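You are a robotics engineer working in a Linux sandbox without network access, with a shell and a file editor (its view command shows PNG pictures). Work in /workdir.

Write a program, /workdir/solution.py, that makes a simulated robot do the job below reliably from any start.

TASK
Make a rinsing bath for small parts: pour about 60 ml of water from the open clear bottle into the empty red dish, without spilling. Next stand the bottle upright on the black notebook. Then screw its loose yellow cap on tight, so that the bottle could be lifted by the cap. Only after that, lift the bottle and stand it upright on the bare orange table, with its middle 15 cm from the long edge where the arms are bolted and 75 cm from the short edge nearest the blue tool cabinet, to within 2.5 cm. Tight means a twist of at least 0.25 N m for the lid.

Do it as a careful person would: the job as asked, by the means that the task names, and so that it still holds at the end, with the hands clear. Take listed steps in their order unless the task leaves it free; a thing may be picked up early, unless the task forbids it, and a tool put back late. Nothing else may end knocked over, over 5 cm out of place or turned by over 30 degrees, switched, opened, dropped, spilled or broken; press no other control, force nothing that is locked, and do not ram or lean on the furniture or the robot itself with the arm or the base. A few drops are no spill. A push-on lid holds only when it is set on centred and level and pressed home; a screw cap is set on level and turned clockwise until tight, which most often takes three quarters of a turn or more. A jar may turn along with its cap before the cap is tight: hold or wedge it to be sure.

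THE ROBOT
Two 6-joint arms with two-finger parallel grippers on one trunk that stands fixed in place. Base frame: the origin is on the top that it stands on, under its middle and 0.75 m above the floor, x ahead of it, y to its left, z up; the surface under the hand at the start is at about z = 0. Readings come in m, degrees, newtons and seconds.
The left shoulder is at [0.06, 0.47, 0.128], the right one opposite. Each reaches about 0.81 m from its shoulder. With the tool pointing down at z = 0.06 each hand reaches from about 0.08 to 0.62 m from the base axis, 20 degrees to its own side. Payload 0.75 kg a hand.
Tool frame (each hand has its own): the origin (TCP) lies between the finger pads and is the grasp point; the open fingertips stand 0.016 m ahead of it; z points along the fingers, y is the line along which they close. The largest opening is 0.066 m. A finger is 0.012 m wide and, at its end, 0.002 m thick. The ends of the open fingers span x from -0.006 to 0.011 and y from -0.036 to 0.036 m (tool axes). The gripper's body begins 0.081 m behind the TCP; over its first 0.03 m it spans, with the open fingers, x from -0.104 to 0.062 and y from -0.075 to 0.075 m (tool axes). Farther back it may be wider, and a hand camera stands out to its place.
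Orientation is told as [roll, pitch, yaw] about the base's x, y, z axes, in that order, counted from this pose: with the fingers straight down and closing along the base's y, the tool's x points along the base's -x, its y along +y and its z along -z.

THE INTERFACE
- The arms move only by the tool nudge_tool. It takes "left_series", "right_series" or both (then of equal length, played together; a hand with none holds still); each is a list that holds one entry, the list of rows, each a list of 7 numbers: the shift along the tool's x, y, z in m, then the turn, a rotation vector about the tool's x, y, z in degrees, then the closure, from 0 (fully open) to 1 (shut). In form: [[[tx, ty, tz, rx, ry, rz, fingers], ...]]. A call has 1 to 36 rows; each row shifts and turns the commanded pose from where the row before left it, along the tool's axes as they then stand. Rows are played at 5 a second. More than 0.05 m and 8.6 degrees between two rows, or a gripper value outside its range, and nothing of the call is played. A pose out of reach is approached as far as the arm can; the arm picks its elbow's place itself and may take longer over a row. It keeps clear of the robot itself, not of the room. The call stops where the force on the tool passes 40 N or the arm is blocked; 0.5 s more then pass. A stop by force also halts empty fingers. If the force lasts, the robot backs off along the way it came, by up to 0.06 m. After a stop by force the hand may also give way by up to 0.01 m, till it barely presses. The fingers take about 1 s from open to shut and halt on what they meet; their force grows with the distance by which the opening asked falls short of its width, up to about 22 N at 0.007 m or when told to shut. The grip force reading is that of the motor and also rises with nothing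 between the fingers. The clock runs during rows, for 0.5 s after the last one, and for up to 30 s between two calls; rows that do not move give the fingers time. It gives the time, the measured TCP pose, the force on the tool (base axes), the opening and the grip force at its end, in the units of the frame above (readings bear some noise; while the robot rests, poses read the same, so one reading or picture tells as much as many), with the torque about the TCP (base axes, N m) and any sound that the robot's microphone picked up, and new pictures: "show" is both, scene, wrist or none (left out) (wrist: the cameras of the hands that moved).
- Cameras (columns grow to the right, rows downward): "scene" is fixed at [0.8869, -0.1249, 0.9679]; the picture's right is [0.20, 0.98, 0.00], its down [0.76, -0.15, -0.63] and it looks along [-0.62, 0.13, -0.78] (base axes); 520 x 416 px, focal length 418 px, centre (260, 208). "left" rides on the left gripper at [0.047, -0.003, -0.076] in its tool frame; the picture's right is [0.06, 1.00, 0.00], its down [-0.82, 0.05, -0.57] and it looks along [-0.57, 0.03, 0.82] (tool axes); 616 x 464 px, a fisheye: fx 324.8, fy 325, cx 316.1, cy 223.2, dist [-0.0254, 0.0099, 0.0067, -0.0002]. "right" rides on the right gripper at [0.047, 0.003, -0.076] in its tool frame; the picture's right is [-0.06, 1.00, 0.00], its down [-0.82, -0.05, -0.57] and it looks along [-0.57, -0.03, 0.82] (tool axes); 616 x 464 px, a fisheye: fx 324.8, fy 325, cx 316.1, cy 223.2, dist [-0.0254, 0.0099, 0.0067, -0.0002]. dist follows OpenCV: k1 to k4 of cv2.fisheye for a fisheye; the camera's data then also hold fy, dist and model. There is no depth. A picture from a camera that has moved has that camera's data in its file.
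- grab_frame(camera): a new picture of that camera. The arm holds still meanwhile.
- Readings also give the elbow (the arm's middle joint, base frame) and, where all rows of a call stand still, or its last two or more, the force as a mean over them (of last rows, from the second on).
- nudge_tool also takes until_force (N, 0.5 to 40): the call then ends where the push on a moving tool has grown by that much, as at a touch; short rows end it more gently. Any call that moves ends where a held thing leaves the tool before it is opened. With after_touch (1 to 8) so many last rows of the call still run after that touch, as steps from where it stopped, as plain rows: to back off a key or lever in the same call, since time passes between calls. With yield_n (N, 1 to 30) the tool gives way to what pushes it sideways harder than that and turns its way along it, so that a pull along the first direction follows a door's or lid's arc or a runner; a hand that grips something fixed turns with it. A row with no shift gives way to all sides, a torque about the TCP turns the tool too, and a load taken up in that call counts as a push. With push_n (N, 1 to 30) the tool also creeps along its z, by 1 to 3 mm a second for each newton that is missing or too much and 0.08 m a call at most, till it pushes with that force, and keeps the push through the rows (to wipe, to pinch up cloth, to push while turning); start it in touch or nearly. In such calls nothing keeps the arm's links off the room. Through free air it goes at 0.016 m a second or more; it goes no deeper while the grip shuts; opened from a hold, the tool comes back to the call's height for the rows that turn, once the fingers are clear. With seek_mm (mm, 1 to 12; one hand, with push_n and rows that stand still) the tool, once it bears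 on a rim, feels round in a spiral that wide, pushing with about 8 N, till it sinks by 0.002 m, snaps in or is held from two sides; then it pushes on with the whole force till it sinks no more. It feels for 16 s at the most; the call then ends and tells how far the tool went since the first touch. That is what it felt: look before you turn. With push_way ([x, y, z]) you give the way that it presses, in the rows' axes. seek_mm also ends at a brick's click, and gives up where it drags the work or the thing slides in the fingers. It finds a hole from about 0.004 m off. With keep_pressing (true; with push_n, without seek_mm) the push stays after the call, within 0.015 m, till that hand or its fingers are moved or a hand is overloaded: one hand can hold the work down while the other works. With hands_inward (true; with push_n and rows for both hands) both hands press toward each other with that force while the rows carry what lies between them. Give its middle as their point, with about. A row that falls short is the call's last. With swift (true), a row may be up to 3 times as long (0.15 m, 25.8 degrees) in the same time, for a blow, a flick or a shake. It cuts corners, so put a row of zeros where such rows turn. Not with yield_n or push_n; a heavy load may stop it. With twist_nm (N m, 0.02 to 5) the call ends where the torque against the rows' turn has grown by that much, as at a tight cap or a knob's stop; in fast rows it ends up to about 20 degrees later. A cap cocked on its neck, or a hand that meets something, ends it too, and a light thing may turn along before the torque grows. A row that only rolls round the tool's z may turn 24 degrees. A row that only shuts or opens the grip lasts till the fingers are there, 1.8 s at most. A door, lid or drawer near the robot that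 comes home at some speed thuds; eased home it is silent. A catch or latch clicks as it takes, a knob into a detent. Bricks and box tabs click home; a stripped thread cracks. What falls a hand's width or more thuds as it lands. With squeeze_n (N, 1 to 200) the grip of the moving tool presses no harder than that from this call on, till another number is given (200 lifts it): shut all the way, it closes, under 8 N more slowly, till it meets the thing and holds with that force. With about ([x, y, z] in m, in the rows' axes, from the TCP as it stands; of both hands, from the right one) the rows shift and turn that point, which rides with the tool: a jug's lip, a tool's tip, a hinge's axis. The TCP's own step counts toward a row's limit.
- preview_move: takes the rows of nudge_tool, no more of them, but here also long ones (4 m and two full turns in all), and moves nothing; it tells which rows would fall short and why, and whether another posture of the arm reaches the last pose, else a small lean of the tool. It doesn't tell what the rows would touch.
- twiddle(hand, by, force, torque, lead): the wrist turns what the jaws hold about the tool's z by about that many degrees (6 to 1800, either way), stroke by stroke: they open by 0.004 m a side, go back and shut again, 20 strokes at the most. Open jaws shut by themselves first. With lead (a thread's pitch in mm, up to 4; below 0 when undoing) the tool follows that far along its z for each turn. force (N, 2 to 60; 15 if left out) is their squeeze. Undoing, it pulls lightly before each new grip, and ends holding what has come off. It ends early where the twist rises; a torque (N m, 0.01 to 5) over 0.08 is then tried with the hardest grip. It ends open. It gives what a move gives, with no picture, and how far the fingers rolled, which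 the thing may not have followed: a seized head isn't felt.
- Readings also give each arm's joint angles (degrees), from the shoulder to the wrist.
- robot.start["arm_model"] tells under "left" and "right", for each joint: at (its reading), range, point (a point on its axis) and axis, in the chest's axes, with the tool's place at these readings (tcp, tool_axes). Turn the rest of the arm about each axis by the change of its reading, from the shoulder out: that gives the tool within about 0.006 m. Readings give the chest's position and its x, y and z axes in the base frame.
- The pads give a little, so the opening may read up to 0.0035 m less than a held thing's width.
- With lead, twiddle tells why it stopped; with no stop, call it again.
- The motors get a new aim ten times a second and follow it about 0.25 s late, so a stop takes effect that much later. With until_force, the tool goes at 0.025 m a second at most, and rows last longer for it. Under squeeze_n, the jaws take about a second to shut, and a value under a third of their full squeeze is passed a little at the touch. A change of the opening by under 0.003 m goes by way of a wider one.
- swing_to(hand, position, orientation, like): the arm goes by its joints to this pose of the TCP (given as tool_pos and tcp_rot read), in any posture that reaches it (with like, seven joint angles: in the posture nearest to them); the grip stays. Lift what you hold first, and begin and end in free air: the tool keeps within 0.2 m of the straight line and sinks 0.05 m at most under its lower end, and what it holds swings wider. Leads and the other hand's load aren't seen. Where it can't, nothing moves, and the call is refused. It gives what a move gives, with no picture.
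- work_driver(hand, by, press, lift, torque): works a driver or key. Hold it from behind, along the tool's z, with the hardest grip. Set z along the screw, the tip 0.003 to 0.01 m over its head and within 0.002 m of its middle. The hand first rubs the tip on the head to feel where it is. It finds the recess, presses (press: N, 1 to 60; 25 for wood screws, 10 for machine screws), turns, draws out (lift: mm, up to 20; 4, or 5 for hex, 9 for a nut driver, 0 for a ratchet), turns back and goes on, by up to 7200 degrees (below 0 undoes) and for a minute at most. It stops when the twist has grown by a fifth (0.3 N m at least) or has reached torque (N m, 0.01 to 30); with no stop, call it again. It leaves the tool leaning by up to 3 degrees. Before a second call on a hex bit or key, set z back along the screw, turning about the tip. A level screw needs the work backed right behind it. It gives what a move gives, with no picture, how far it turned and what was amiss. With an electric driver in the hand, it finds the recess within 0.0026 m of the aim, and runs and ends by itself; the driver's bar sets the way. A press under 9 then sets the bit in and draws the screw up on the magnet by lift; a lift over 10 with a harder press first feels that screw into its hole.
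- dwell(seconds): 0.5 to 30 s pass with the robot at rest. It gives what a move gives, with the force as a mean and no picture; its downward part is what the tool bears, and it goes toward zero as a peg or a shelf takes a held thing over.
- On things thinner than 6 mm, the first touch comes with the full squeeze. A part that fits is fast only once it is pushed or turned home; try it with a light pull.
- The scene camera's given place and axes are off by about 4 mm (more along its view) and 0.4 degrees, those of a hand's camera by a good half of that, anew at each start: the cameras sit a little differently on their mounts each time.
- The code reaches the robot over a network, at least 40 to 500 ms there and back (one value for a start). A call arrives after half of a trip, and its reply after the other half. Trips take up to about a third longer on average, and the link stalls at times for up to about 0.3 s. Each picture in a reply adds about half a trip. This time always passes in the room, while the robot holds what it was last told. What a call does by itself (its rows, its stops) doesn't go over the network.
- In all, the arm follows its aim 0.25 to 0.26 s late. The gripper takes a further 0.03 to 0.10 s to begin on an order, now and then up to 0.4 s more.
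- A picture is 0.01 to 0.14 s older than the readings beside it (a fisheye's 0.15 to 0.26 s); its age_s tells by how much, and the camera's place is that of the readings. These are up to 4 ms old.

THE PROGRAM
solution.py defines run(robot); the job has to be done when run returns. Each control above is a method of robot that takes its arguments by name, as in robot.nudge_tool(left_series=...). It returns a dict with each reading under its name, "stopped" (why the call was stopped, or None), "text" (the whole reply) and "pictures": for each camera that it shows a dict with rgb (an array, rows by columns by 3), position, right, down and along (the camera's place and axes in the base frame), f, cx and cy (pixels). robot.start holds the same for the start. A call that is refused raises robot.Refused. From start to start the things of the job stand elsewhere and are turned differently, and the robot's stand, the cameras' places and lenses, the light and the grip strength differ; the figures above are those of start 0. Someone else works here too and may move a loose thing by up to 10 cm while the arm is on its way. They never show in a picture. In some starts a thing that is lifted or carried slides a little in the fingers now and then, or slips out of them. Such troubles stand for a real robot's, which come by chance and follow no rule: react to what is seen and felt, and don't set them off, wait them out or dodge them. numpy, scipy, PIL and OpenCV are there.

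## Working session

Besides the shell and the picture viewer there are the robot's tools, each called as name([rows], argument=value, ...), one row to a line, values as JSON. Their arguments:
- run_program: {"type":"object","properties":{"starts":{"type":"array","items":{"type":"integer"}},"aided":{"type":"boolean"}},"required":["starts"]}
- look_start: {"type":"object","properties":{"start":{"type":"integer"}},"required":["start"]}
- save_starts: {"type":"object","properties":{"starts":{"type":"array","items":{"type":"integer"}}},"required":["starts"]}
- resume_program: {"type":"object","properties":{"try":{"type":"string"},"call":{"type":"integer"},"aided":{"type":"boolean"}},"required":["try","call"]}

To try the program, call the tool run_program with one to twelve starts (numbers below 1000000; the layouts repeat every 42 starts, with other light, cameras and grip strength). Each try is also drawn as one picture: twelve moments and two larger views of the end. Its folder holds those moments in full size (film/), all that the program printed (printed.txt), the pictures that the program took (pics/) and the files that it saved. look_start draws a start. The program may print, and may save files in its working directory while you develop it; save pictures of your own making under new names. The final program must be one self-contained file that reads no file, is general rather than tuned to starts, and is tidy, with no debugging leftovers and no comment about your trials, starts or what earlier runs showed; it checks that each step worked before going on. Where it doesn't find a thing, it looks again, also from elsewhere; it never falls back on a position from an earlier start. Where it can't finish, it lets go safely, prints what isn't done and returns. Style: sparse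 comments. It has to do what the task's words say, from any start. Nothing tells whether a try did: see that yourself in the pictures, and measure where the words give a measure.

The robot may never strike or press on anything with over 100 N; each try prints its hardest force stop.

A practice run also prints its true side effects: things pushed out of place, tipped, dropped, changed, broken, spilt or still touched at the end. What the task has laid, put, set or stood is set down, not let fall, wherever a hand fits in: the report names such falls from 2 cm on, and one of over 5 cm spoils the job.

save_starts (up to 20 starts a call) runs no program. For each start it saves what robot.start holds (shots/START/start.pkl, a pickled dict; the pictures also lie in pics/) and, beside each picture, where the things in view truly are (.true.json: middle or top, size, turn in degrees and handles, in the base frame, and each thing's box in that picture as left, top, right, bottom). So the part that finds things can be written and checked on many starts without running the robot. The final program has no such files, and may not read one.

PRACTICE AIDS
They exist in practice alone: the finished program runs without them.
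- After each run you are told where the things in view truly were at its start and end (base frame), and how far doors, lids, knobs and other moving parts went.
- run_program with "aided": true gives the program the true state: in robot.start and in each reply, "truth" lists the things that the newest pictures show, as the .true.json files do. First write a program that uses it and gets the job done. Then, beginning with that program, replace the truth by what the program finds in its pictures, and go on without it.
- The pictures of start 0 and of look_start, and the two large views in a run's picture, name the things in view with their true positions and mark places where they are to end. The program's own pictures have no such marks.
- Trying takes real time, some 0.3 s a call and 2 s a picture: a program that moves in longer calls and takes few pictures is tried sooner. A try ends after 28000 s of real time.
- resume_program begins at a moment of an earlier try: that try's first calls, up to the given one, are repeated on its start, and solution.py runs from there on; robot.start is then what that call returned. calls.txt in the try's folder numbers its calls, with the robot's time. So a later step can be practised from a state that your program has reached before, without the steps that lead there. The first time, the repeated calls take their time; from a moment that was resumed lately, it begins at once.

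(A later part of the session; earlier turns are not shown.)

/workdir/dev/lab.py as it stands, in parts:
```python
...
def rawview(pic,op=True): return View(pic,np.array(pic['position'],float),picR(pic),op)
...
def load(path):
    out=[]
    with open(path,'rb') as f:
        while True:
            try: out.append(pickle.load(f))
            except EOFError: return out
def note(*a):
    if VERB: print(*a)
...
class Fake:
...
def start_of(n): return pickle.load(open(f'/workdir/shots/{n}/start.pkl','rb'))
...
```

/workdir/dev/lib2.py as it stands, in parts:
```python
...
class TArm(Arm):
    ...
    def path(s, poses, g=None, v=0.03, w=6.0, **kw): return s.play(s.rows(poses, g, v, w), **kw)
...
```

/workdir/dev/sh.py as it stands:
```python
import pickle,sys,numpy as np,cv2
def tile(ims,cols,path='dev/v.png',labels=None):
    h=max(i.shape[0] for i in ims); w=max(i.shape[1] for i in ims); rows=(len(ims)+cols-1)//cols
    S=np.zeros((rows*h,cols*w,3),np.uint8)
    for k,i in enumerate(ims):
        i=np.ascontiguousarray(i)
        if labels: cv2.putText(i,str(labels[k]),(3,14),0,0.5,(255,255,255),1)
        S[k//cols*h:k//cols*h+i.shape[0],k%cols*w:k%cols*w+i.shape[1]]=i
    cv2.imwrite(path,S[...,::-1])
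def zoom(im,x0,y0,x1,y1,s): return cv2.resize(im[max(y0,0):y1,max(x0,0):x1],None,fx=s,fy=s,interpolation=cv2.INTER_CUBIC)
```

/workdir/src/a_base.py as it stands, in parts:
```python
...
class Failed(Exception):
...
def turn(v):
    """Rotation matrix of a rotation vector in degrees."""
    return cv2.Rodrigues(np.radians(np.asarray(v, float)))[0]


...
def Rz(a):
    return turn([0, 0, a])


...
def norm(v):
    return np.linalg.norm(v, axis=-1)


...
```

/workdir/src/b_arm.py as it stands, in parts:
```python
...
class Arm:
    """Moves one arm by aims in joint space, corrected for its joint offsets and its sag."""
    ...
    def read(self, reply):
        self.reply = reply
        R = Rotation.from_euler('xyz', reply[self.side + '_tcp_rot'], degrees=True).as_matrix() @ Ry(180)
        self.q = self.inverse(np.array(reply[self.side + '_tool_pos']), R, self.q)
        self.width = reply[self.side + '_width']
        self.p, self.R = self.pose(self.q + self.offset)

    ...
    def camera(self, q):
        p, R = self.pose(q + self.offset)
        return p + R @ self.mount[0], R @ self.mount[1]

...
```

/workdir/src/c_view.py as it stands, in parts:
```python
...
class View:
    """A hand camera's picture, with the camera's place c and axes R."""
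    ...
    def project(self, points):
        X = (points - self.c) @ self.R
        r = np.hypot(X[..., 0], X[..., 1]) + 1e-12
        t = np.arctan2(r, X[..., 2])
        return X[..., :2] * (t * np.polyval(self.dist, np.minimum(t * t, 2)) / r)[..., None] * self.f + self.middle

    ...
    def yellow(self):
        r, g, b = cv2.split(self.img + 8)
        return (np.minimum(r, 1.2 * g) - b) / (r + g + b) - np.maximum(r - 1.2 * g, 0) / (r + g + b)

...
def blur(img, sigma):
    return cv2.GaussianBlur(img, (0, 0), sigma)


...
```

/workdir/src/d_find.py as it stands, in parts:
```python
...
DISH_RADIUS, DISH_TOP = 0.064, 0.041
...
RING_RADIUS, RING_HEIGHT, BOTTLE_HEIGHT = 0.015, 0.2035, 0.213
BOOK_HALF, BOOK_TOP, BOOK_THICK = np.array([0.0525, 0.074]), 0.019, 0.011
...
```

run_program(starts=[1,7,13,20,28,33,37,4], aided=true)

```text
start 1: the program ran to its end; ended at 31 s after 18 calls; force stops 0; side effects: none; picture: runs/021_start1/film.png
truly, at the start (base frame, m): water bottle middle [0.051, -0.126, 0.107], turned 157.0 degrees; red parts dish middle [0.252, -0.379, 0.023], turned -157.0 degrees; notebook middle [0.308, -0.24, 0.013], turned 180.0 degrees; table front strip top [-0.01, 0.2, 0.0], turned -90.0 degrees; front port wheel middle [0.405, 0.426, 0.144], turned to -0.0 degrees (shut 0.0, open 360.0); mouse cord middle [0.337, 0.5, 0.006]; mouse scroll wheel middle [0.316, 0.294, 0.025], turned to 0.0 degrees (shut 0.0, open 360.0); computer mouse middle [0.307, 0.263, 0.019], turned -106.0 degrees; short cross screwdriver middle [0.646, -0.477, 0.017], turned -3.0 degrees; pliers middle [0.239, -0.628, 0.008], turned -10.0 degrees; medium flat screwdriver middle [0.659, -0.507, 0.017], turned -3.0 degrees; small cutting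 mat middle [0.44, -0.226, 0.005], turned -89.0 degrees; battery pack middle [0.42, -0.72, 0.024], turned -80.0 degrees; marker pen middle [0.22, -0.705, 0.009], turned -6.0 degrees; rear port wheel middle [0.354, -0.04, 0.178], turned to -0.0 degrees (shut 0.0, open 360.0); spool half middle [0.481, 0.235, 0.015], turned -90.0 degrees
truly, at the end (base frame, m): water bottle middle [0.051, -0.126, 0.107], turned 157.0 degrees; red parts dish middle [0.252, -0.379, 0.023], turned -157.0 degrees; notebook middle [0.308, -0.24, 0.013], turned 180.0 degrees; table front strip top [-0.01, 0.2, 0.0], turned -90.0 degrees; front port wheel middle [0.405, 0.426, 0.144], turned to -0.0 degrees (shut 0.0, open 360.0); mouse cord middle [0.337, 0.5, 0.006]; lid middle [0.03, -0.25, 0.007], turned -90.0 degrees; mouse scroll wheel middle [0.316, 0.294, 0.025], turned to 0.0 degrees (shut 0.0, open 360.0); computer mouse middle [0.307, 0.263, 0.019], turned -106.0 degrees; rear port wheel middle [0.354, -0.04, 0.178], turned to -0.0 degrees (shut 0.0, open 360.0); spool half middle [0.481, 0.235, 0.015], turned -90.0 degrees; pendant reverse key middle [0.256, 0.791, 0.033], slid to -0.0 (shut 0.0, open 0.002)
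truly, parts that move: front port wheel turns from 0 (shut) to 360 (open) degrees: -0 at the start, -0 to -0 on the way, -0 at the end; mouse scroll wheel turns from 0 (shut) to 360 (open) degrees: 0 at the start, 0 to 0 on the way, 0 at the end; rear port wheel turns from 0 (shut) to 360 (open) degrees: -0 at the start, -0 to -0 on the way, -0 at the end; pendant reverse key slides from 0 (shut) to 2 (open) mm: -0 at the start, -0 to -0 on the way, -0 at the end

start 7: the program ran to its end; ended at 26 s after 18 calls; force stops 0; side effects: none; picture: runs/021_start7/film.png
truly, at the start (base frame, m): water bottle middle [0.083, -0.105, 0.107], turned 88.0 degrees; red parts dish middle [0.26, -0.427, 0.023], turned -56.0 degrees; notebook middle [0.46, -0.406, 0.013], turned -50.0 degrees; table front strip top [0.04, 0.15, 0.0], turned -90.0 degrees; front port wheel middle [0.455, 0.376, 0.144], turned to -0.0 degrees (shut 0.0, open 360.0); mouse cord middle [0.387, 0.45, 0.006]; pliers middle [0.289, -0.678, 0.008], turned -10.0 degrees; mouse scroll wheel middle [0.365, 0.244, 0.025], turned to 0.0 degrees (shut 0.0, open 360.0); green wire spool middle [0.572, 0.375, 0.056], turned -90.0 degrees; pendant reverse key middle [0.306, 0.741, 0.033], slid to -0.0 (shut 0.0, open 0.002); computer mouse middle [0.357, 0.213, 0.019], turned -106.0 degrees; small cutting mat middle [0.49, -0.276, 0.005], turned -89.0 degrees; pendant power knob middle [0.259, 0.764, 0.037], turned to 0.0 degrees (shut 0.0, open 90.0); marker pen middle [0.27, -0.755, 0.009], turned -6.0 degrees; rear port wheel middle [0.404, -0.09, 0.178], turned to -0.0 degrees (shut 0.0, open 360.0); pendant spin key middle [0.302, 0.77, 0.033], slid to -0.0 (shut 0.0,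 open 0.002)
truly, at the end (base frame, m): water bottle middle [0.083, -0.105, 0.107], turned 88.0 degrees; red parts dish middle [0.26, -0.427, 0.023], turned -56.0 degrees; notebook middle [0.46, -0.406, 0.013], turned -50.0 degrees; table front strip top [0.04, 0.15, 0.0], turned -90.0 degrees; front port wheel middle [0.455, 0.376, 0.144], turned to -0.0 degrees (shut 0.0, open 360.0); mouse cord middle [0.387, 0.45, 0.006]; lid middle [0.08, -0.3, 0.007], turned -90.0 degrees; mouse scroll wheel middle [0.365, 0.244, 0.025], turned to 0.0 degrees (shut 0.0, open 360.0); green wire spool middle [0.572, 0.375, 0.056], turned -90.0 degrees; pendant reverse key middle [0.306, 0.741, 0.033], slid to -0.0 (shut 0.0, open 0.002); computer mouse middle [0.357, 0.213, 0.019], turned -106.0 degrees; pendant power knob middle [0.259, 0.764, 0.037], turned to 0.0 degrees (shut 0.0, open 90.0); pendant spin key middle [0.302, 0.77, 0.033], slid to -0.0 (shut 0.0, open 0.002); radio pendant middle [0.327, 0.774, 0.015], turned -82.0 degrees; pendant forward key middle [0.298, 0.8, 0.033], slid to -0.0 (shut 0.0, open 0.002)
truly, parts that move: front port wheel turns from 0 (shut) to 360 (open) degrees: -0 at the start, -0 to -0 on the way, -0 at the end; mouse scroll wheel turns from 0 (shut) to 360 (open) degrees: 0 at the start, 0 to 0 on the way, 0 at the end; pendant reverse key slides from 0 (shut) to 2 (open) mm: -0 at the start, -0 to -0 on the way, -0 at the end; pendant power knob turns from 0 (shut) to 90 (open) degrees: 0 at the start, 0 to 0 on the way, 0 at the end; rear port wheel turns from 0 (shut) to 360 (open) degrees: -0 at the start, -0 to -0 on the way, -0 at the end; pendant spin key slides from 0 (shut) to 2 (open) mm: -0 at the start, -0 to -0 on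 the way, -0 at the end; pendant forward key slides from 0 (shut) to 2 (open) mm: -0 at the start, -0 to -0 on the way, -0 at the end

start 13: the program ran to its end; ended at 30 s after 18 calls; force stops 0; side effects: none; picture: runs/021_start13/film.png
truly, at the start (base frame, m): water bottle middle [0.01, -0.17, 0.107], turned 26.0 degrees; red parts dish middle [0.264, -0.432, 0.023], turned 69.0 degrees; notebook middle [0.45, -0.377, 0.013], turned -131.0 degrees; table front strip top [0.04, 0.15, 0.0], turned -90.0 degrees; front port wheel middle [0.455, 0.376, 0.144], turned to -0.0 degrees (shut 0.0, open 360.0); rear port wheel middle [0.404, -0.09, 0.178], turned to -0.0 degrees (shut 0.0, open 360.0); mouse cord middle [0.387, 0.45, 0.006]; lid middle [0.08, -0.3, 0.007], turned -90.0 degrees; mouse scroll wheel middle [0.365, 0.244, 0.025], turned to 0.0 degrees (shut 0.0, open 360.0); small cutting mat middle [0.49, -0.276, 0.005], turned -89.0 degrees; pendant reverse key middle [0.306, 0.741, 0.033], slid to -0.0 (shut 0.0, open 0.002); computer mouse middle [0.357, 0.213, 0.019], turned -106.0 degrees; pendant power knob middle [0.259, 0.764, 0.037], turned to 0.0 degrees (shut 0.0, open 90.0); pendant spin key middle [0.302, 0.77, 0.033], slid to -0.0 (shut 0.0, open 0.002); radio pendant middle [0.327, 0.774, 0.015], turned -82.0 degrees; pendant forward key middle [0.298, 0.8, 0.033], slid to -0.0 (shut 0.0, open 0.002)
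truly, at the end (base frame, m): water bottle middle [0.01, -0.17, 0.107], turned 26.0 degrees; red parts dish middle [0.264, -0.432, 0.023], turned 69.0 degrees; notebook middle [0.45, -0.377, 0.013], turned -131.0 degrees; table front strip top [0.04, 0.15, 0.0], turned -90.0 degrees; front port wheel middle [0.455, 0.376, 0.144], turned to -0.0 degrees (shut 0.0, open 360.0); mouse cord middle [0.387, 0.45, 0.006]; lid middle [0.08, -0.3, 0.007], turned -90.0 degrees; mouse scroll wheel middle [0.365, 0.244, 0.025], turned to 0.0 degrees (shut 0.0, open 360.0); green wire spool middle [0.572, 0.375, 0.056], turned -90.0 degrees; pendant reverse key middle [0.306, 0.741, 0.033], slid to -0.0 (shut 0.0, open 0.002); computer mouse middle [0.357, 0.213, 0.019], turned -106.0 degrees; pendant power knob middle [0.259, 0.764, 0.037], turned to 0.0 degrees (shut 0.0, open 90.0); pendant spin key middle [0.302, 0.77, 0.033], slid to -0.0 (shut 0.0, open 0.002); radio pendant middle [0.327, 0.774, 0.015], turned -82.0 degrees; pendant forward key middle [0.298, 0.8, 0.033], slid to -0.0 (shut 0.0, open 0.002)
truly, parts that move: front port wheel turns from 0 (shut) to 360 (open) degrees: -0 at the start, -0 to -0 on the way, -0 at the end; rear port wheel turns from 0 (shut) to 360 (open) degrees: -0 at the start, -0 to -0 on the way, -0 at the end; mouse scroll wheel turns from 0 (shut) to 360 (open) degrees: 0 at the start, 0 to 0 on the way, 0 at the end; pendant reverse key slides from 0 (shut) to 2 (open) mm: -0 at the start, -0 to -0 on the way, -0 at the end; pendant power knob turns from 0 (shut) to 90 (open) degrees: 0 at the start, 0 to 0 on the way, 0 at the end; pendant spin key slides from 0 (shut) to 2 (open) mm: -0 at the start, -0 to -0 on the way, -0 at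 the end; pendant forward key slides from 0 (shut) to 2 (open) mm: -0 at the start, -0 to -0 on the way, -0 at the end

start 20: the program ran to its end; ended at 27 s after 18 calls; force stops 0; side effects: none; picture: runs/021_start20/film.png
truly, at the start (base frame, m): water bottle middle [0.041, -0.103, 0.107], turned -51.0 degrees; red parts dish middle [0.18, -0.308, 0.023], turned -90.0 degrees; notebook middle [0.341, -0.371, 0.013], turned -105.0 degrees; table front strip top [-0.01, 0.2, 0.0], turned -90.0 degrees; front port wheel middle [0.405, 0.426, 0.144], turned to -0.0 degrees (shut 0.0, open 360.0); rear port wheel middle [0.354, -0.04, 0.178], turned to -0.0 degrees (shut 0.0, open 360.0); mouse cord middle [0.337, 0.5, 0.006]; mouse scroll wheel middle [0.316, 0.294, 0.025], turned to 0.0 degrees (shut 0.0, open 360.0); green wire spool middle [0.522, 0.425, 0.056], turned -90.0 degrees; small cutting mat middle [0.44, -0.226, 0.005], turned -89.0 degrees; computer mouse middle [0.307, 0.263, 0.019], turned -106.0 degrees; lid middle [0.03, -0.25, 0.007], turned -90.0 degrees; deck screw middle [0.559, 0.038, 0.347], turned -90.0 degrees
truly, at the end (base frame, m): water bottle middle [0.041, -0.103, 0.107], turned -51.0 degrees; red parts dish middle [0.18, -0.308, 0.023], turned -90.0 degrees; notebook middle [0.341, -0.371, 0.013], turned -105.0 degrees; table front strip top [-0.01, 0.2, 0.0], turned -90.0 degrees; front port wheel middle [0.405, 0.426, 0.144], turned to -0.0 degrees (shut 0.0, open 360.0); mouse cord middle [0.337, 0.5, 0.006]; lid middle [0.03, -0.25, 0.007], turned -90.0 degrees; mouse scroll wheel middle [0.316, 0.294, 0.025], turned to 0.0 degrees (shut 0.0, open 360.0); green wire spool middle [0.522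, 0.425, 0.056], turned -90.0 degrees; computer mouse middle [0.307, 0.263, 0.019], turned -106.0 degrees; rear port wheel middle [0.354, -0.04, 0.178], turned to -0.0 degrees (shut 0.0, open 360.0)
truly, parts that move: front port wheel turns from 0 (shut) to 360 (open) degrees: -0 at the start, -0 to -0 on the way, -0 at the end; rear port wheel turns from 0 (shut) to 360 (open) degrees: -0 at the start, -0 to -0 on the way, -0 at the end; mouse scroll wheel turns from 0 (shut) to 360 (open) degrees: 0 at the start, 0 to 0 on the way, 0 at the end

start 28: the program ran to its end; ended at 32 s after 18 calls; force stops 0; side effects: none; picture: runs/021_start28/film.png
truly, at the start (base frame, m): water bottle middle [0.003, -0.165, 0.107], turned -86.0 degrees; red parts dish middle [0.18, -0.308, 0.023], turned -90.0 degrees; notebook middle [0.385, -0.196, 0.013], turned -149.0 degrees; table front strip top [-0.01, 0.2, 0.0], turned -90.0 degrees; front port wheel middle [0.405, 0.426, 0.144], turned to -0.0 degrees (shut 0.0, open 360.0); mouse cord middle [0.337, 0.5, 0.006]; mouse scroll wheel middle [0.316, 0.294, 0.025], turned to 0.0 degrees (shut 0.0, open 360.0); computer mouse middle [0.307, 0.263, 0.019], turned -106.0 degrees; small cutting mat middle [0.44, -0.226, 0.005], turned -89.0 degrees; rear port wheel middle [0.354, -0.04, 0.178], turned to -0.0 degrees (shut 0.0, open 360.0); pliers middle [0.239, -0.628, 0.008], turned -10.0 degrees; short cross screwdriver middle [0.646, -0.477, 0.017], turned -3.0 degrees; medium flat screwdriver middle [0.659, -0.507, 0.017], turned -3.0 degrees; pendant reverse key middle [0.256, 0.791, 0.033], slid to -0.0 (shut 0.0, open 0.002); spool half middle [0.481, 0.235, 0.015], turned -90.0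 degrees; large cutting mat middle [0.575, -0.209, 0.002], turned -89.0 degrees
truly, at the end (base frame, m): water bottle middle [0.003, -0.165, 0.107], turned -86.0 degrees; red parts dish middle [0.18, -0.308, 0.023], turned -90.0 degrees; notebook middle [0.385, -0.196, 0.013], turned -149.0 degrees; table front strip top [-0.01, 0.2, 0.0], turned -90.0 degrees; front port wheel middle [0.405, 0.426, 0.144], turned to -0.0 degrees (shut 0.0, open 360.0); mouse cord middle [0.337, 0.5, 0.006]; mouse scroll wheel middle [0.316, 0.294, 0.025], turned to 0.0 degrees (shut 0.0, open 360.0); lid middle [0.03, -0.25, 0.007], turned -90.0 degrees; computer mouse middle [0.307, 0.263, 0.019], turned -106.0 degrees; pendant reverse key middle [0.256, 0.791, 0.033], slid to -0.0 (shut 0.0, open 0.002); spool half middle [0.481, 0.235, 0.015], turned -90.0 degrees; rear port wheel middle [0.354, -0.04, 0.178], turned to -0.0 degrees (shut 0.0, open 360.0)
truly, parts that move: front port wheel turns from 0 (shut) to 360 (open) degrees: -0 at the start, -0 to -0 on the way, -0 at the end; mouse scroll wheel turns from 0 (shut) to 360 (open) degrees: 0 at the start, 0 to 0 on the way, 0 at the end; rear port wheel turns from 0 (shut) to 360 (open) degrees: -0 at the start, -0 to -0 on the way, -0 at the end; pendant reverse key slides from 0 (shut) to 2 (open) mm: -0 at the start, -0 to -0 on the way, -0 at the end

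start 33: the program ran to its end; ended at 32 s after 18 calls; force stops 0; side effects: none; picture: runs/021_start33/film.png
truly, at the start (base frame, m): water bottle middle [0.138, -0.159, 0.107], turned 76.0 degrees; red parts dish middle [0.281, -0.278, 0.023], turned -96.0 degrees; notebook middle [0.467, -0.273, 0.013], turned -59.0 degrees; table front strip top [0.04, 0.15, 0.0], turned -90.0 degrees; front port wheel middle [0.455, 0.376, 0.144], turned to -0.0 degrees (shut 0.0, open 360.0); rear port wheel middle [0.404, -0.09, 0.178], turned to -0.0 degrees (shut 0.0, open 360.0); mouse cord middle [0.387, 0.45, 0.006]; lid middle [0.08, -0.3, 0.007], turned -90.0 degrees; mouse scroll wheel middle [0.365, 0.244, 0.025], turned to 0.0 degrees (shut 0.0, open 360.0); small cutting mat middle [0.49, -0.276, 0.005], turned -89.0 degrees; pendant reverse key middle [0.306, 0.741, 0.033], slid to -0.0 (shut 0.0, open 0.002); computer mouse middle [0.357, 0.213, 0.019], turned -106.0 degrees; pendant power knob middle [0.258, 0.764, 0.037], turned to 0.0 degrees (shut 0.0, open 90.0); pendant spin key middle [0.302, 0.77, 0.033], slid to -0.0 (shut 0.0, open 0.002); radio pendant middle [0.327, 0.774, 0.015], turned -82.0 degrees; pendant forward key middle [0.298, 0.8, 0.033], slid to -0.0 (shut 0.0, open 0.002)
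truly, at the end (base frame, m): water bottle middle [0.138, -0.159, 0.107], turned 76.0 degrees; red parts dish middle [0.281, -0.278, 0.023], turned -96.0 degrees; notebook middle [0.467, -0.273, 0.013], turned -59.0 degrees; table front strip top [0.04, 0.15, 0.0], turned -90.0 degrees; front port wheel middle [0.455, 0.376, 0.144], turned to -0.0 degrees (shut 0.0, open 360.0); mouse cord middle [0.387, 0.45, 0.006]; lid middle [0.08, -0.3, 0.007], turned -90.0 degrees; mouse scroll wheel middle [0.365, 0.244, 0.025], turned to 0.0 degrees (shut 0.0, open 360.0); green wire spool middle [0.572, 0.375, 0.056], turned -90.0 degrees; pendant reverse key middle [0.306, 0.741, 0.033], slid to -0.0 (shut 0.0, open 0.002); computer mouse middle [0.357, 0.213, 0.019], turned -106.0 degrees; pendant power knob middle [0.258, 0.764, 0.037], turned to 0.0 degrees (shut 0.0, open 90.0); pendant spin key middle [0.302, 0.77, 0.033], slid to -0.0 (shut 0.0, open 0.002); radio pendant middle [0.327, 0.774, 0.015], turned -82.0 degrees; pendant forward key middle [0.298, 0.8, 0.033], slid to -0.0 (shut 0.0, open 0.002)
truly, parts that move: front port wheel turns from 0 (shut) to 360 (open) degrees: -0 at the start, -0 to -0 on the way, -0 at the end; rear port wheel turns from 0 (shut) to 360 (open) degrees: -0 at the start, -0 to -0 on the way, -0 at the end; mouse scroll wheel turns from 0 (shut) to 360 (open) degrees: 0 at the start, 0 to 0 on the way, 0 at the end; pendant reverse key slides from 0 (shut) to 2 (open) mm: -0 at the start, -0 to -0 on the way, -0 at the end; pendant power knob turns from 0 (shut) to 90 (open) degrees: 0 at the start, 0 to 0 on the way, 0 at the end; pendant spin key slides from 0 (shut) to 2 (open) mm: -0 at the start, -0 to -0 on the way, -0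 at the end; pendant forward key slides from 0 (shut) to 2 (open) mm: -0 at the start, -0 to -0 on the way, -0 at the end

start 37: the program ran to its end; ended at 30 s after 18 calls; force stops 0; side effects: none; picture: runs/021_start37/film.png
truly, at the start (base frame, m): water bottle middle [0.04, -0.223, 0.107], turned -105.0 degrees; red parts dish middle [0.259, -0.261, 0.023], turned -8.0 degrees; notebook middle [0.466, -0.318, 0.013], turned -149.0 degrees; table front strip top [0.04, 0.15, 0.0], turned -90.0 degrees; front port wheel middle [0.455, 0.376, 0.144], turned to -0.0 degrees (shut 0.0, open 360.0); rear port wheel middle [0.404, -0.09, 0.178], turned to -0.0 degrees (shut 0.0, open 360.0); mouse cord middle [0.387, 0.45, 0.006]; mouse scroll wheel middle [0.365, 0.244, 0.025], turned to 0.0 degrees (shut 0.0, open 360.0); green wire spool middle [0.572, 0.375, 0.056], turned -90.0 degrees; pendant reverse key middle [0.306, 0.741, 0.033], slid to -0.0 (shut 0.0, open 0.002); computer mouse middle [0.357, 0.213, 0.019], turned -106.0 degrees; lid middle [0.08, -0.3, 0.007], turned -90.0 degrees; pendant power knob middle [0.259, 0.764, 0.037], turned to 0.0 degrees (shut 0.0, open 90.0); pendant spin key middle [0.302, 0.77, 0.033], slid to -0.0 (shut 0.0, open 0.002); small cutting mat middle [0.49, -0.276, 0.005], turned -89.0 degrees; radio pendant middle [0.327, 0.774, 0.015], turned -82.0 degrees
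truly, at the end (base frame, m): water bottle middle [0.04, -0.223, 0.107], turned -105.0 degrees; red parts dish middle [0.259, -0.261, 0.023], turned -8.0 degrees; notebook middle [0.466, -0.318, 0.013], turned -149.0 degrees; table front strip top [0.04, 0.15, 0.0], turned -90.0 degrees; front port wheel middle [0.455, 0.376, 0.144], turned to -0.0 degrees (shut 0.0, open 360.0); mouse cord middle [0.387, 0.45, 0.006]; lid middle [0.08, -0.3, 0.007], turned -90.0 degrees; mouse scroll wheel middle [0.365, 0.244, 0.025], turned to 0.0 degrees (shut 0.0, open 360.0); pendant reverse key middle [0.306, 0.741, 0.033], slid to -0.0 (shut 0.0, open 0.002); computer mouse middle [0.357, 0.213, 0.019], turned -106.0 degrees; pendant power knob middle [0.259, 0.764, 0.037], turned to 0.0 degrees (shut 0.0, open 90.0); pendant spin key middle [0.302, 0.77, 0.033], slid to -0.0 (shut 0.0, open 0.002); radio pendant middle [0.327, 0.774, 0.015], turned -82.0 degrees; pendant forward key middle [0.298, 0.8, 0.033], slid to -0.0 (shut 0.0, open 0.002); rear port wheel middle [0.404, -0.09, 0.178], turned to -0.0 degrees (shut 0.0, open 360.0)
truly, parts that move: front port wheel turns from 0 (shut) to 360 (open) degrees: -0 at the start, -0 to -0 on the way, -0 at the end; rear port wheel turns from 0 (shut) to 360 (open) degrees: -0 at the start, -0 to -0 on the way, -0 at the end; mouse scroll wheel turns from 0 (shut) to 360 (open) degrees: 0 at the start, 0 to 0 on the way, 0 at the end; pendant reverse key slides from 0 (shut) to 2 (open) mm: -0 at the start, -0 to -0 on the way, -0 at the end; pendant power knob turns from 0 (shut) to 90 (open) degrees: 0 at the start, 0 to 0 on the way, 0 at the end; pendant spin key slides from 0 (shut) to 2 (open) mm: -0 at the start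, -0 to -0 on the way, -0 at the end; pendant forward key slides from 0 (shut) to 2 (open) mm: -0 at the start, -0 to -0 on the way, -0 at the end

start 4: the program ran to its end; ended at 31 s after 18 calls; force stops 0; side effects: none; picture: runs/021_start4/film.png
truly, at the start (base frame, m): water bottle middle [0.105, -0.22, 0.107], turned -74.0 degrees; red parts dish middle [0.246, -0.307, 0.023], turned -92.0 degrees; notebook middle [0.388, -0.263, 0.013], turned 11.0 degrees; table front strip top [0.04, 0.15, 0.0], turned -90.0 degrees; front port wheel middle [0.455, 0.376, 0.144], turned to -0.0 degrees (shut 0.0, open 360.0); mouse cord middle [0.387, 0.45, 0.006]; rear port wheel middle [0.404, -0.09, 0.178], turned to -0.0 degrees (shut 0.0, open 360.0); mouse scroll wheel middle [0.365, 0.244, 0.025], turned to 0.0 degrees (shut 0.0, open 360.0); green wire spool middle [0.572, 0.375, 0.056], turned -90.0 degrees; pendant reverse key middle [0.306, 0.741, 0.033], slid to -0.0 (shut 0.0, open 0.002); computer mouse middle [0.357, 0.213, 0.019], turned -106.0 degrees; pendant power knob middle [0.259, 0.764, 0.037], turned to 0.0 degrees (shut 0.0, open 90.0); pendant spin key middle [0.302, 0.77, 0.033], slid to -0.0 (shut 0.0, open 0.002); lid middle [0.08, -0.3, 0.007], turned -90.0 degrees; radio pendant middle [0.327, 0.774, 0.015], turned -82.0 degrees; small cutting mat middle [0.49, -0.276, 0.005], turned -89.0 degrees
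truly, at the end (base frame, m): water bottle middle [0.105, -0.22, 0.107], turned -74.0 degrees; red parts dish middle [0.246, -0.307, 0.023], turned -92.0 degrees; notebook middle [0.388, -0.263, 0.013], turned 11.0 degrees; table front strip top [0.04, 0.15, 0.0], turned -90.0 degrees; front port wheel middle [0.455, 0.376, 0.144], turned to -0.0 degrees (shut 0.0, open 360.0); mouse cord middle [0.387, 0.45, 0.006]; lid middle [0.08, -0.3, 0.007], turned -90.0 degrees; mouse scroll wheel middle [0.365, 0.244, 0.025], turned to 0.0 degrees (shut 0.0, open 360.0); green wire spool middle [0.572, 0.375, 0.056], turned -90.0 degrees; pendant reverse key middle [0.306, 0.741, 0.033], slid to -0.0 (shut 0.0, open 0.002); computer mouse middle [0.357, 0.213, 0.019], turned -106.0 degrees; pendant power knob middle [0.259, 0.764, 0.037], turned to 0.0 degrees (shut 0.0, open 90.0); pendant spin key middle [0.302, 0.77, 0.033], slid to -0.0 (shut 0.0, open 0.002); radio pendant middle [0.327, 0.774, 0.015], turned -82.0 degrees; pendant forward key middle [0.298, 0.8, 0.033], slid to -0.0 (shut 0.0, open 0.002); rear port wheel middle [0.404, -0.09, 0.178], turned to -0.0 degrees (shut 0.0, open 360.0)
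truly, parts that move: front port wheel turns from 0 (shut) to 360 (open) degrees: -0 at the start, -0 to -0 on the way, -0 at the end; rear port wheel turns from 0 (shut) to 360 (open) degrees: -0 at the start, -0 to -0 on the way, -0 at the end; mouse scroll wheel turns from 0 (shut) to 360 (open) degrees: 0 at the start, 0 to 0 on the way, 0 at the end; pendant reverse key slides from 0 (shut) to 2 (open) mm: -0 at the start, -0 to -0 on the way, -0 at the end; pendant power knob turns from 0 (shut) to 90 (open) degrees: 0 at the start, 0 to 0 on the way, 0 at the end; pendant spin key slides from 0 (shut) to 2 (open) mm: -0 at the start, -0 to -0 on the way, -0 at the end; pendant forward key slides from 0 (shut) to 2 (open) mm: -0 at the start, -0 to -0 on the way, -0 at the end
```

```bash
cd /workdir; cat > src/e_calib.py <<'E'

# ---------------------------------------------------------------- survey

# Each thing's finder, with the middle and half width of the part of the table that is searched for it.
THINGS = {
    'dish': (find_dish, np.array([0.27, -0.35, DISH_TOP]), 0.24),
    'cap': (find_cap, np.array([0.12, -0.28, 0.0]), 0.2),
    'notebook': (find_book, np.array([0.4, -0.32, BOOK_TOP]), 0.22),
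    'bottle': (find_ring, np.array([0.08, -0.18, RING_HEIGHT]), 0.2),
}
JOINT_DOUBT = np.array([0.7, 0.7, 4, 4, 4])


def calibrate(arm, shots):
    """Find the joint offsets and camera mount with which all pictures agree. Gives the things' places."""
    places = {}
    for _ in range(2):
        sightings = []
        for picture, q in shots:
            view = View(picture, *arm.camera(q), True)
            for name, (find, middle, half) in THINGS.items():
                found = find(view, places[name], 0.12) if name in places else find(view, middle, half)
                if found is not None:
                    sightings.append((name, q, found[:3], (found[:3] - view.c) @ view.R))
        names = sorted({s[0] for s in sightings})
        if len(sightings) < 5:
            raise Failed('too little of the table is to be seen')

        def misfit(x):
            arm.offset, arm.lift = np.r_[0, x[:5] * JOINT_DOUBT], x[5] * 0.003
            arm.mount = (arm.read_mount[0] + x[6:9] * 0.0015, arm.read_mount[1] @ turn(x[9:12] * 0.2))
            places.update({name: np.r_[xy / 100, THINGS[name][1][2]] for name, xy in zip(names, x[12:].reshape(-1, 2))})
            errors = []
            for name, q, _, measured in sightings:
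                c, R = arm.camera(q)
                expected = (places[name] - c) @ R
                error = (expected / norm(expected) - measured / norm(measured)) / 0.004
                error = np.r_[error, (name == 'dish') * (norm(expected) / norm(measured) - 1) / 0.006]
                errors.append(error / (1 + error @ error / 9) ** 0.4)
            return np.concatenate([x[:12]] + errors)

        guess = [np.median([s[2][:2] for s in sightings if s[0] == name], 0) * 100 for name in names]
        r = misfit(least_squares(misfit, np.concatenate([np.zeros(12)] + guess), max_nfev=40).x)  #D
        #R misfit(least_squares(misfit, np.concatenate([np.zeros(12)] + guess), max_nfev=40).x)
        note('calib', arm.offset.round(2), round(arm.lift, 4), r[6:12].round(1), [(s[0][0], round(float(e), 1)) for s, e in zip(sightings, norm(r[12:].reshape(-1, 4)))], places)  #D
    arm.read(arm.reply)
    arm.goal = arm.sent - arm.trim + arm.offset
    return places

E
cat >> dev/lab.py <<'E'
def truth_of(L): return {t['name']:t for e in L for t in (e['truth'] or [])}
E
cat > dev/d5.py <<'E'
from lab import *
import lab
def nt(*a):
    if a[0]=='calib': last[:]=a
last=[]; lab.note=nt
use=eval(sys.argv[1])
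for d in sorted(glob.glob('runs/021_*')):
    n=int(d.split('start')[1]); L=load(d+'/log.pkl'); arm=Arm(Fake(start_of(n)),'right'); t=time.time()
    P=calibrate(arm,[(L[i]['pic'],L[i]['q']) for i in use]); T=truth_of(L)
    names={'dish':'red parts dish','cap':'lid','notebook':'notebook','bottle':'water bottle'}
    A=np.array([P[k][:2] for k in P]); B=np.array([T[names[k]]['centre'][:2] for k in P])
    f=lambda x:((A-[0.06,-0.47])@Rz(x[0])[:2,:2].T+[0.06,-0.47]+x[1:]-B).ravel()
    x=least_squares(f,[0,0,0]).x
    print(n,*last[1:4],' '.join(f'{a}{b}' for a,b in last[4]),'| gauge',x.round(4),'res',(f(x)*1000).round(0),round(time.time()-t,1))
E
python dev/d5.py "[2,3,4,5,6,7,8]"; python dev/d5.py "[2,4,6,7]" | cut -c1-60
```

```text
1 [ 0.   -0.1  -0.05 -3.69 -0.35  1.6 ] -0.0001 [-0.1 -1.5 -0.1  0.1 -1.2 -0.6] d0.5 d0.2 c0.4 n2.4 d0.4 c0.5 n0.8 c0.9 n0.8 d0.3 n0.9 b0.4 d0.6 c0.2 n0.7 d0.3 c0.4 n0.5 b0.6 | gauge [ 1.683  -0.0006  0.0021] res [ 0. -1. -1.  1.  0. -0.  0.  0.] 3.6
13 [ 0.    0.34  0.18  1.69  3.59 -1.47] -0.0013 [-1.1 -0.1  0.  -0.8  0.1  0.1] d0.3 c0.1 n1.3 d0.5 c0.6 n4.2 d0.7 c0.2 c0.5 d0.8 n1.4 d0.4 c0.6 n1.4 c0.5 n1.4 b0.0 | gauge [ 0.3138  0.0132 -0.0026] res [-1. -0.  0.  1.  1.  1.  0. -1.] 3.6
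20 [ 0.   -0.64 -0.61  1.04 -0.54  3.84] -0.0023 [ 0.3  0.5 -0.2 -0.1  0.6  0.4] d0.4 n2.1 d0.7 c1.2 n1.3 d2.0 c0.0 n1.6 b0.6 d1.9 c2.2 d1.8 c1.1 n3.7 b1.3 d1.6 c0.8 n0.5 b0.4 d0.6 c0.5 n0.8 b2.0 | gauge [-0.2713 -0.0026 -0.0009] res [-0. -1. -1.  1. -0.  1.  1. -1.] 4.1
28 [ 0.   -0.19 -0.35  4.88  0.38 -1.68] 0.0003 [ 0.4  0.5 -0.1  0.5  0.4  0.2] d0.2 d0.3 c0.2 n0.1 d0.5 c0.4 n0.1 d0.5 c0.2 n0.1 d0.2 c0.3 n0.4 d0.1 c0.1 d0.3 c0.2 n0.3 b0.0 | gauge [-1.6002 -0.0007 -0.0038] res [ 0. -1. -1.  0.  0.  1.  0. -0.] 3.5
33 [ 0.   -0.39 -0.38  1.48 -0.5  -0.28] 0.0005 [ 0.1  1.4 -0.2  0.5  0.8  0.3] d0.6 n0.2 d0.2 c0.1 n0.5 d0.6 c0.6 b0.8 d0.3 c0.3 b0.2 d0.4 c0.5 n2.5 d0.6 c0.3 n0.6 b0.5 d0.3 c0.2 n0.9 | gauge [-0.9188 -0.0031 -0.0005] res [ 1. -1. -0.  1. -1. -0.  0.  1.] 3.6
37 [ 0.   -0.52 -0.44 -0.46  3.98  5.37] 0.002 [ 0.2 -0.2 -0.5  0.3 -0.1  0. ] d0.4 n0.7 c0.3 n0.3 d0.6 c0.4 d0.3 n2.4 d1.1 n1.1 d0.8 n0.8 d1.3 n0.2 | gauge [-0.06    0.0097 -0.0018] res [-0.  0. -0. -0.  0.  0.] 3.8
4 [ 0.    0.01 -0.   -0.86  2.16  0.02] -0.0003 [0.3 1.9 0.2 0.6 1.2 0.6] d0.3 c0.6 b0.4 d0.5 c0.0 n0.7 b0.6 d0.6 c1.0 n0.5 b0.3 d0.3 c0.4 n0.7 d0.4 n1.8 b0.4 d0.6 c1.0 n4.0 d0.4 n1.3 | gauge [0.0563 0.0035 0.0001] res [-1. -1. -2.  0. -1. -0.  4.  0.] 3.6
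7 [ 0.   -0.53 -0.35 -0.56 -2.24  0.48] -0.0003 [-0.3 -0.4 -0.  -0.4 -0.5 -0.3] d0.8 d0.7 c0.2 d0.9 c0.1 b0.9 c1.9 b1.9 c0.5 c0.5 b0.6 c0.0 b0.5 | gauge [ 0.2238 -0.0106  0.0006] res [-2.  0. -1.  1. -0.  2.  4. -3.] 3.2
1 [ 0.    0.28 -0.02 -3.73 -0.41  1.8 ] 0.0007 [ 0.2 -1.1 -0
13 [ 0.    0.24  0.34  1.71  3.48 -1.35] -0.0009 [-1.  -0.1 
20 [ 0.   -0.2  -0.27  0.85 -1.03  4.23] 0.0002 [-0.5  0.7 -
28 [ 0.   -0.17 -0.24  4.85  0.28 -1.69] 0.0008 [ 0.4  0.5 -
33 [ 0.   -0.41 -0.37  1.51 -0.55 -0.42] 0.0006 [ 0.1  1.2 -
37 [ 0.   -0.55 -0.5  -0.64  3.88  5.87] 0.0021 [ 0.3  0.1 -
4 [ 0.   -0.09  0.   -0.84  2.05 -0.03] -0.0006 [0.3 1.7 0.1
7 [ 0.   -0.22 -0.09 -1.39 -2.42  1.39] 0.0 [ 0.1 -0.5 -0.1 
```

```bash
cd /workdir; python - <<'E'
import sys; sys.path.insert(0,'dev')
from lab import *
ims=[];lb=[]
for n,idx in ((37,(4,5,6,7,8)),(7,(2,3,4,6,7)),(13,(4,5,6,7,8))):
    L=load(f'runs/021_start{n}/log.pkl')
    for i in idx: ims.append(cv2.resize(L[i]['pic']['rgb'],None,fx=0.52,fy=0.52,interpolation=cv2.INTER_AREA)); lb.append(f'{n}:{i}')
tile(ims,5,labels=lb)
E
```

```text
(no output)
```

View /workdir/dev/v.png

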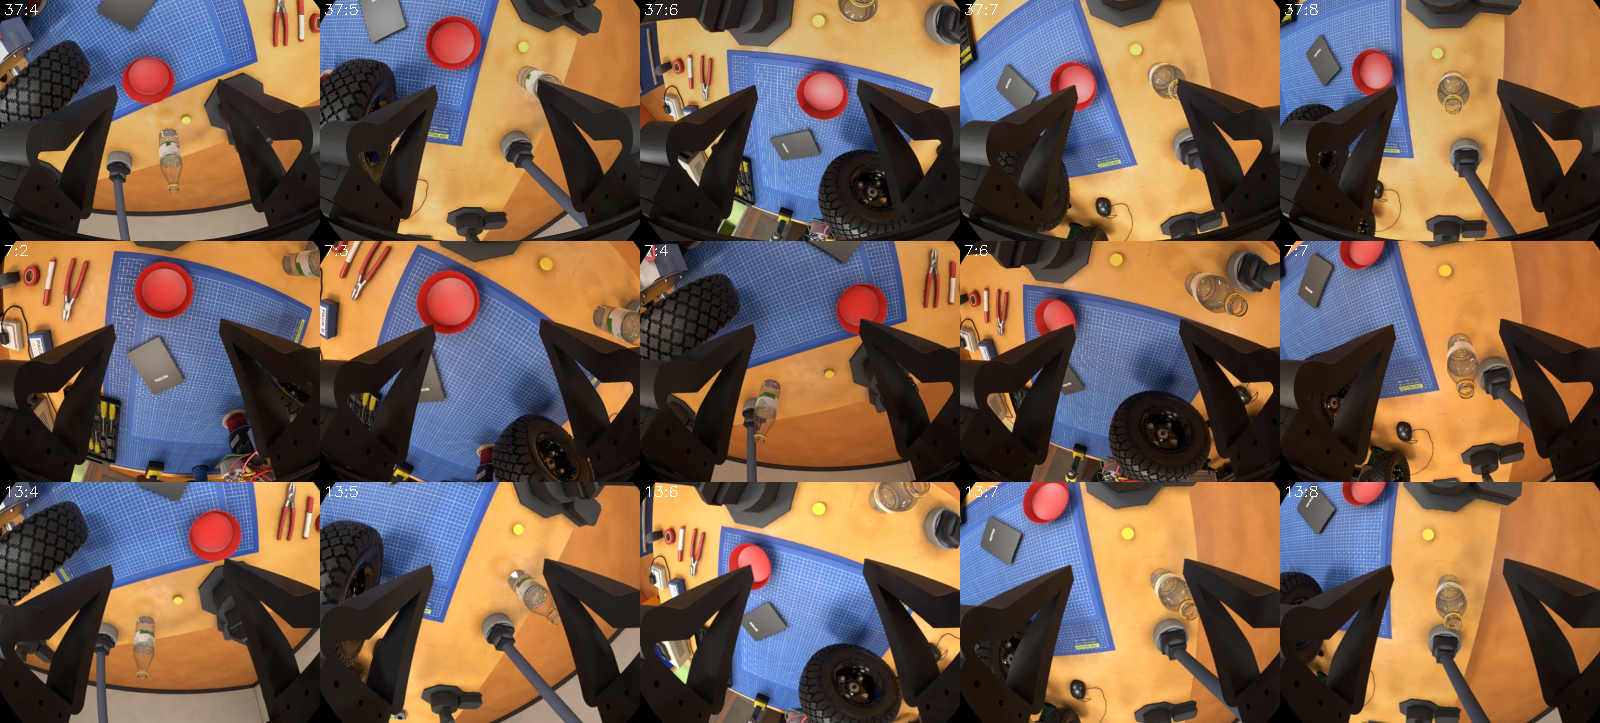

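```bash
cd /workdir; python - <<'E'
import sys; sys.path.insert(0,'dev')
from lab import *
ims=[]
for n,i,(x,y) in ((37,8,(333,200)),(37,4,(333,360)),(13,7,(425,245)),(13,8,(335,268)),(7,7,(357,285)),(4,7,None or (0,0))):
    L=load(f'runs/021_start{n}/log.pkl'); v=rawview(L[i]['pic'])
    if x==0: x,y=np.int32(v.project(np.array([0.105,-0.22,0.2035])))
    r,g,b=cv2.split(v.img+8)
    F=[v.yellow(),(g-b)/(r+g+b),np.log(g/b)-1.0*np.log(r/g),-b/255]
    row=[zoom(v.img.astype(np.uint8),x-42,y-42,x+42,y+42,3)]
    for f in F:
        d=blur(f,1.0)-blur(f,4); d=d[y-42:y+42,x-42:x+42]; d=np.uint8(np.clip(128+d/np.abs(d).max()*127,0,255)); row.append(cv2.resize(np.dstack([d]*3),None,fx=3,fy=3))
    ims+=row
tile(ims,5)
E
```

```text
(no output)
```

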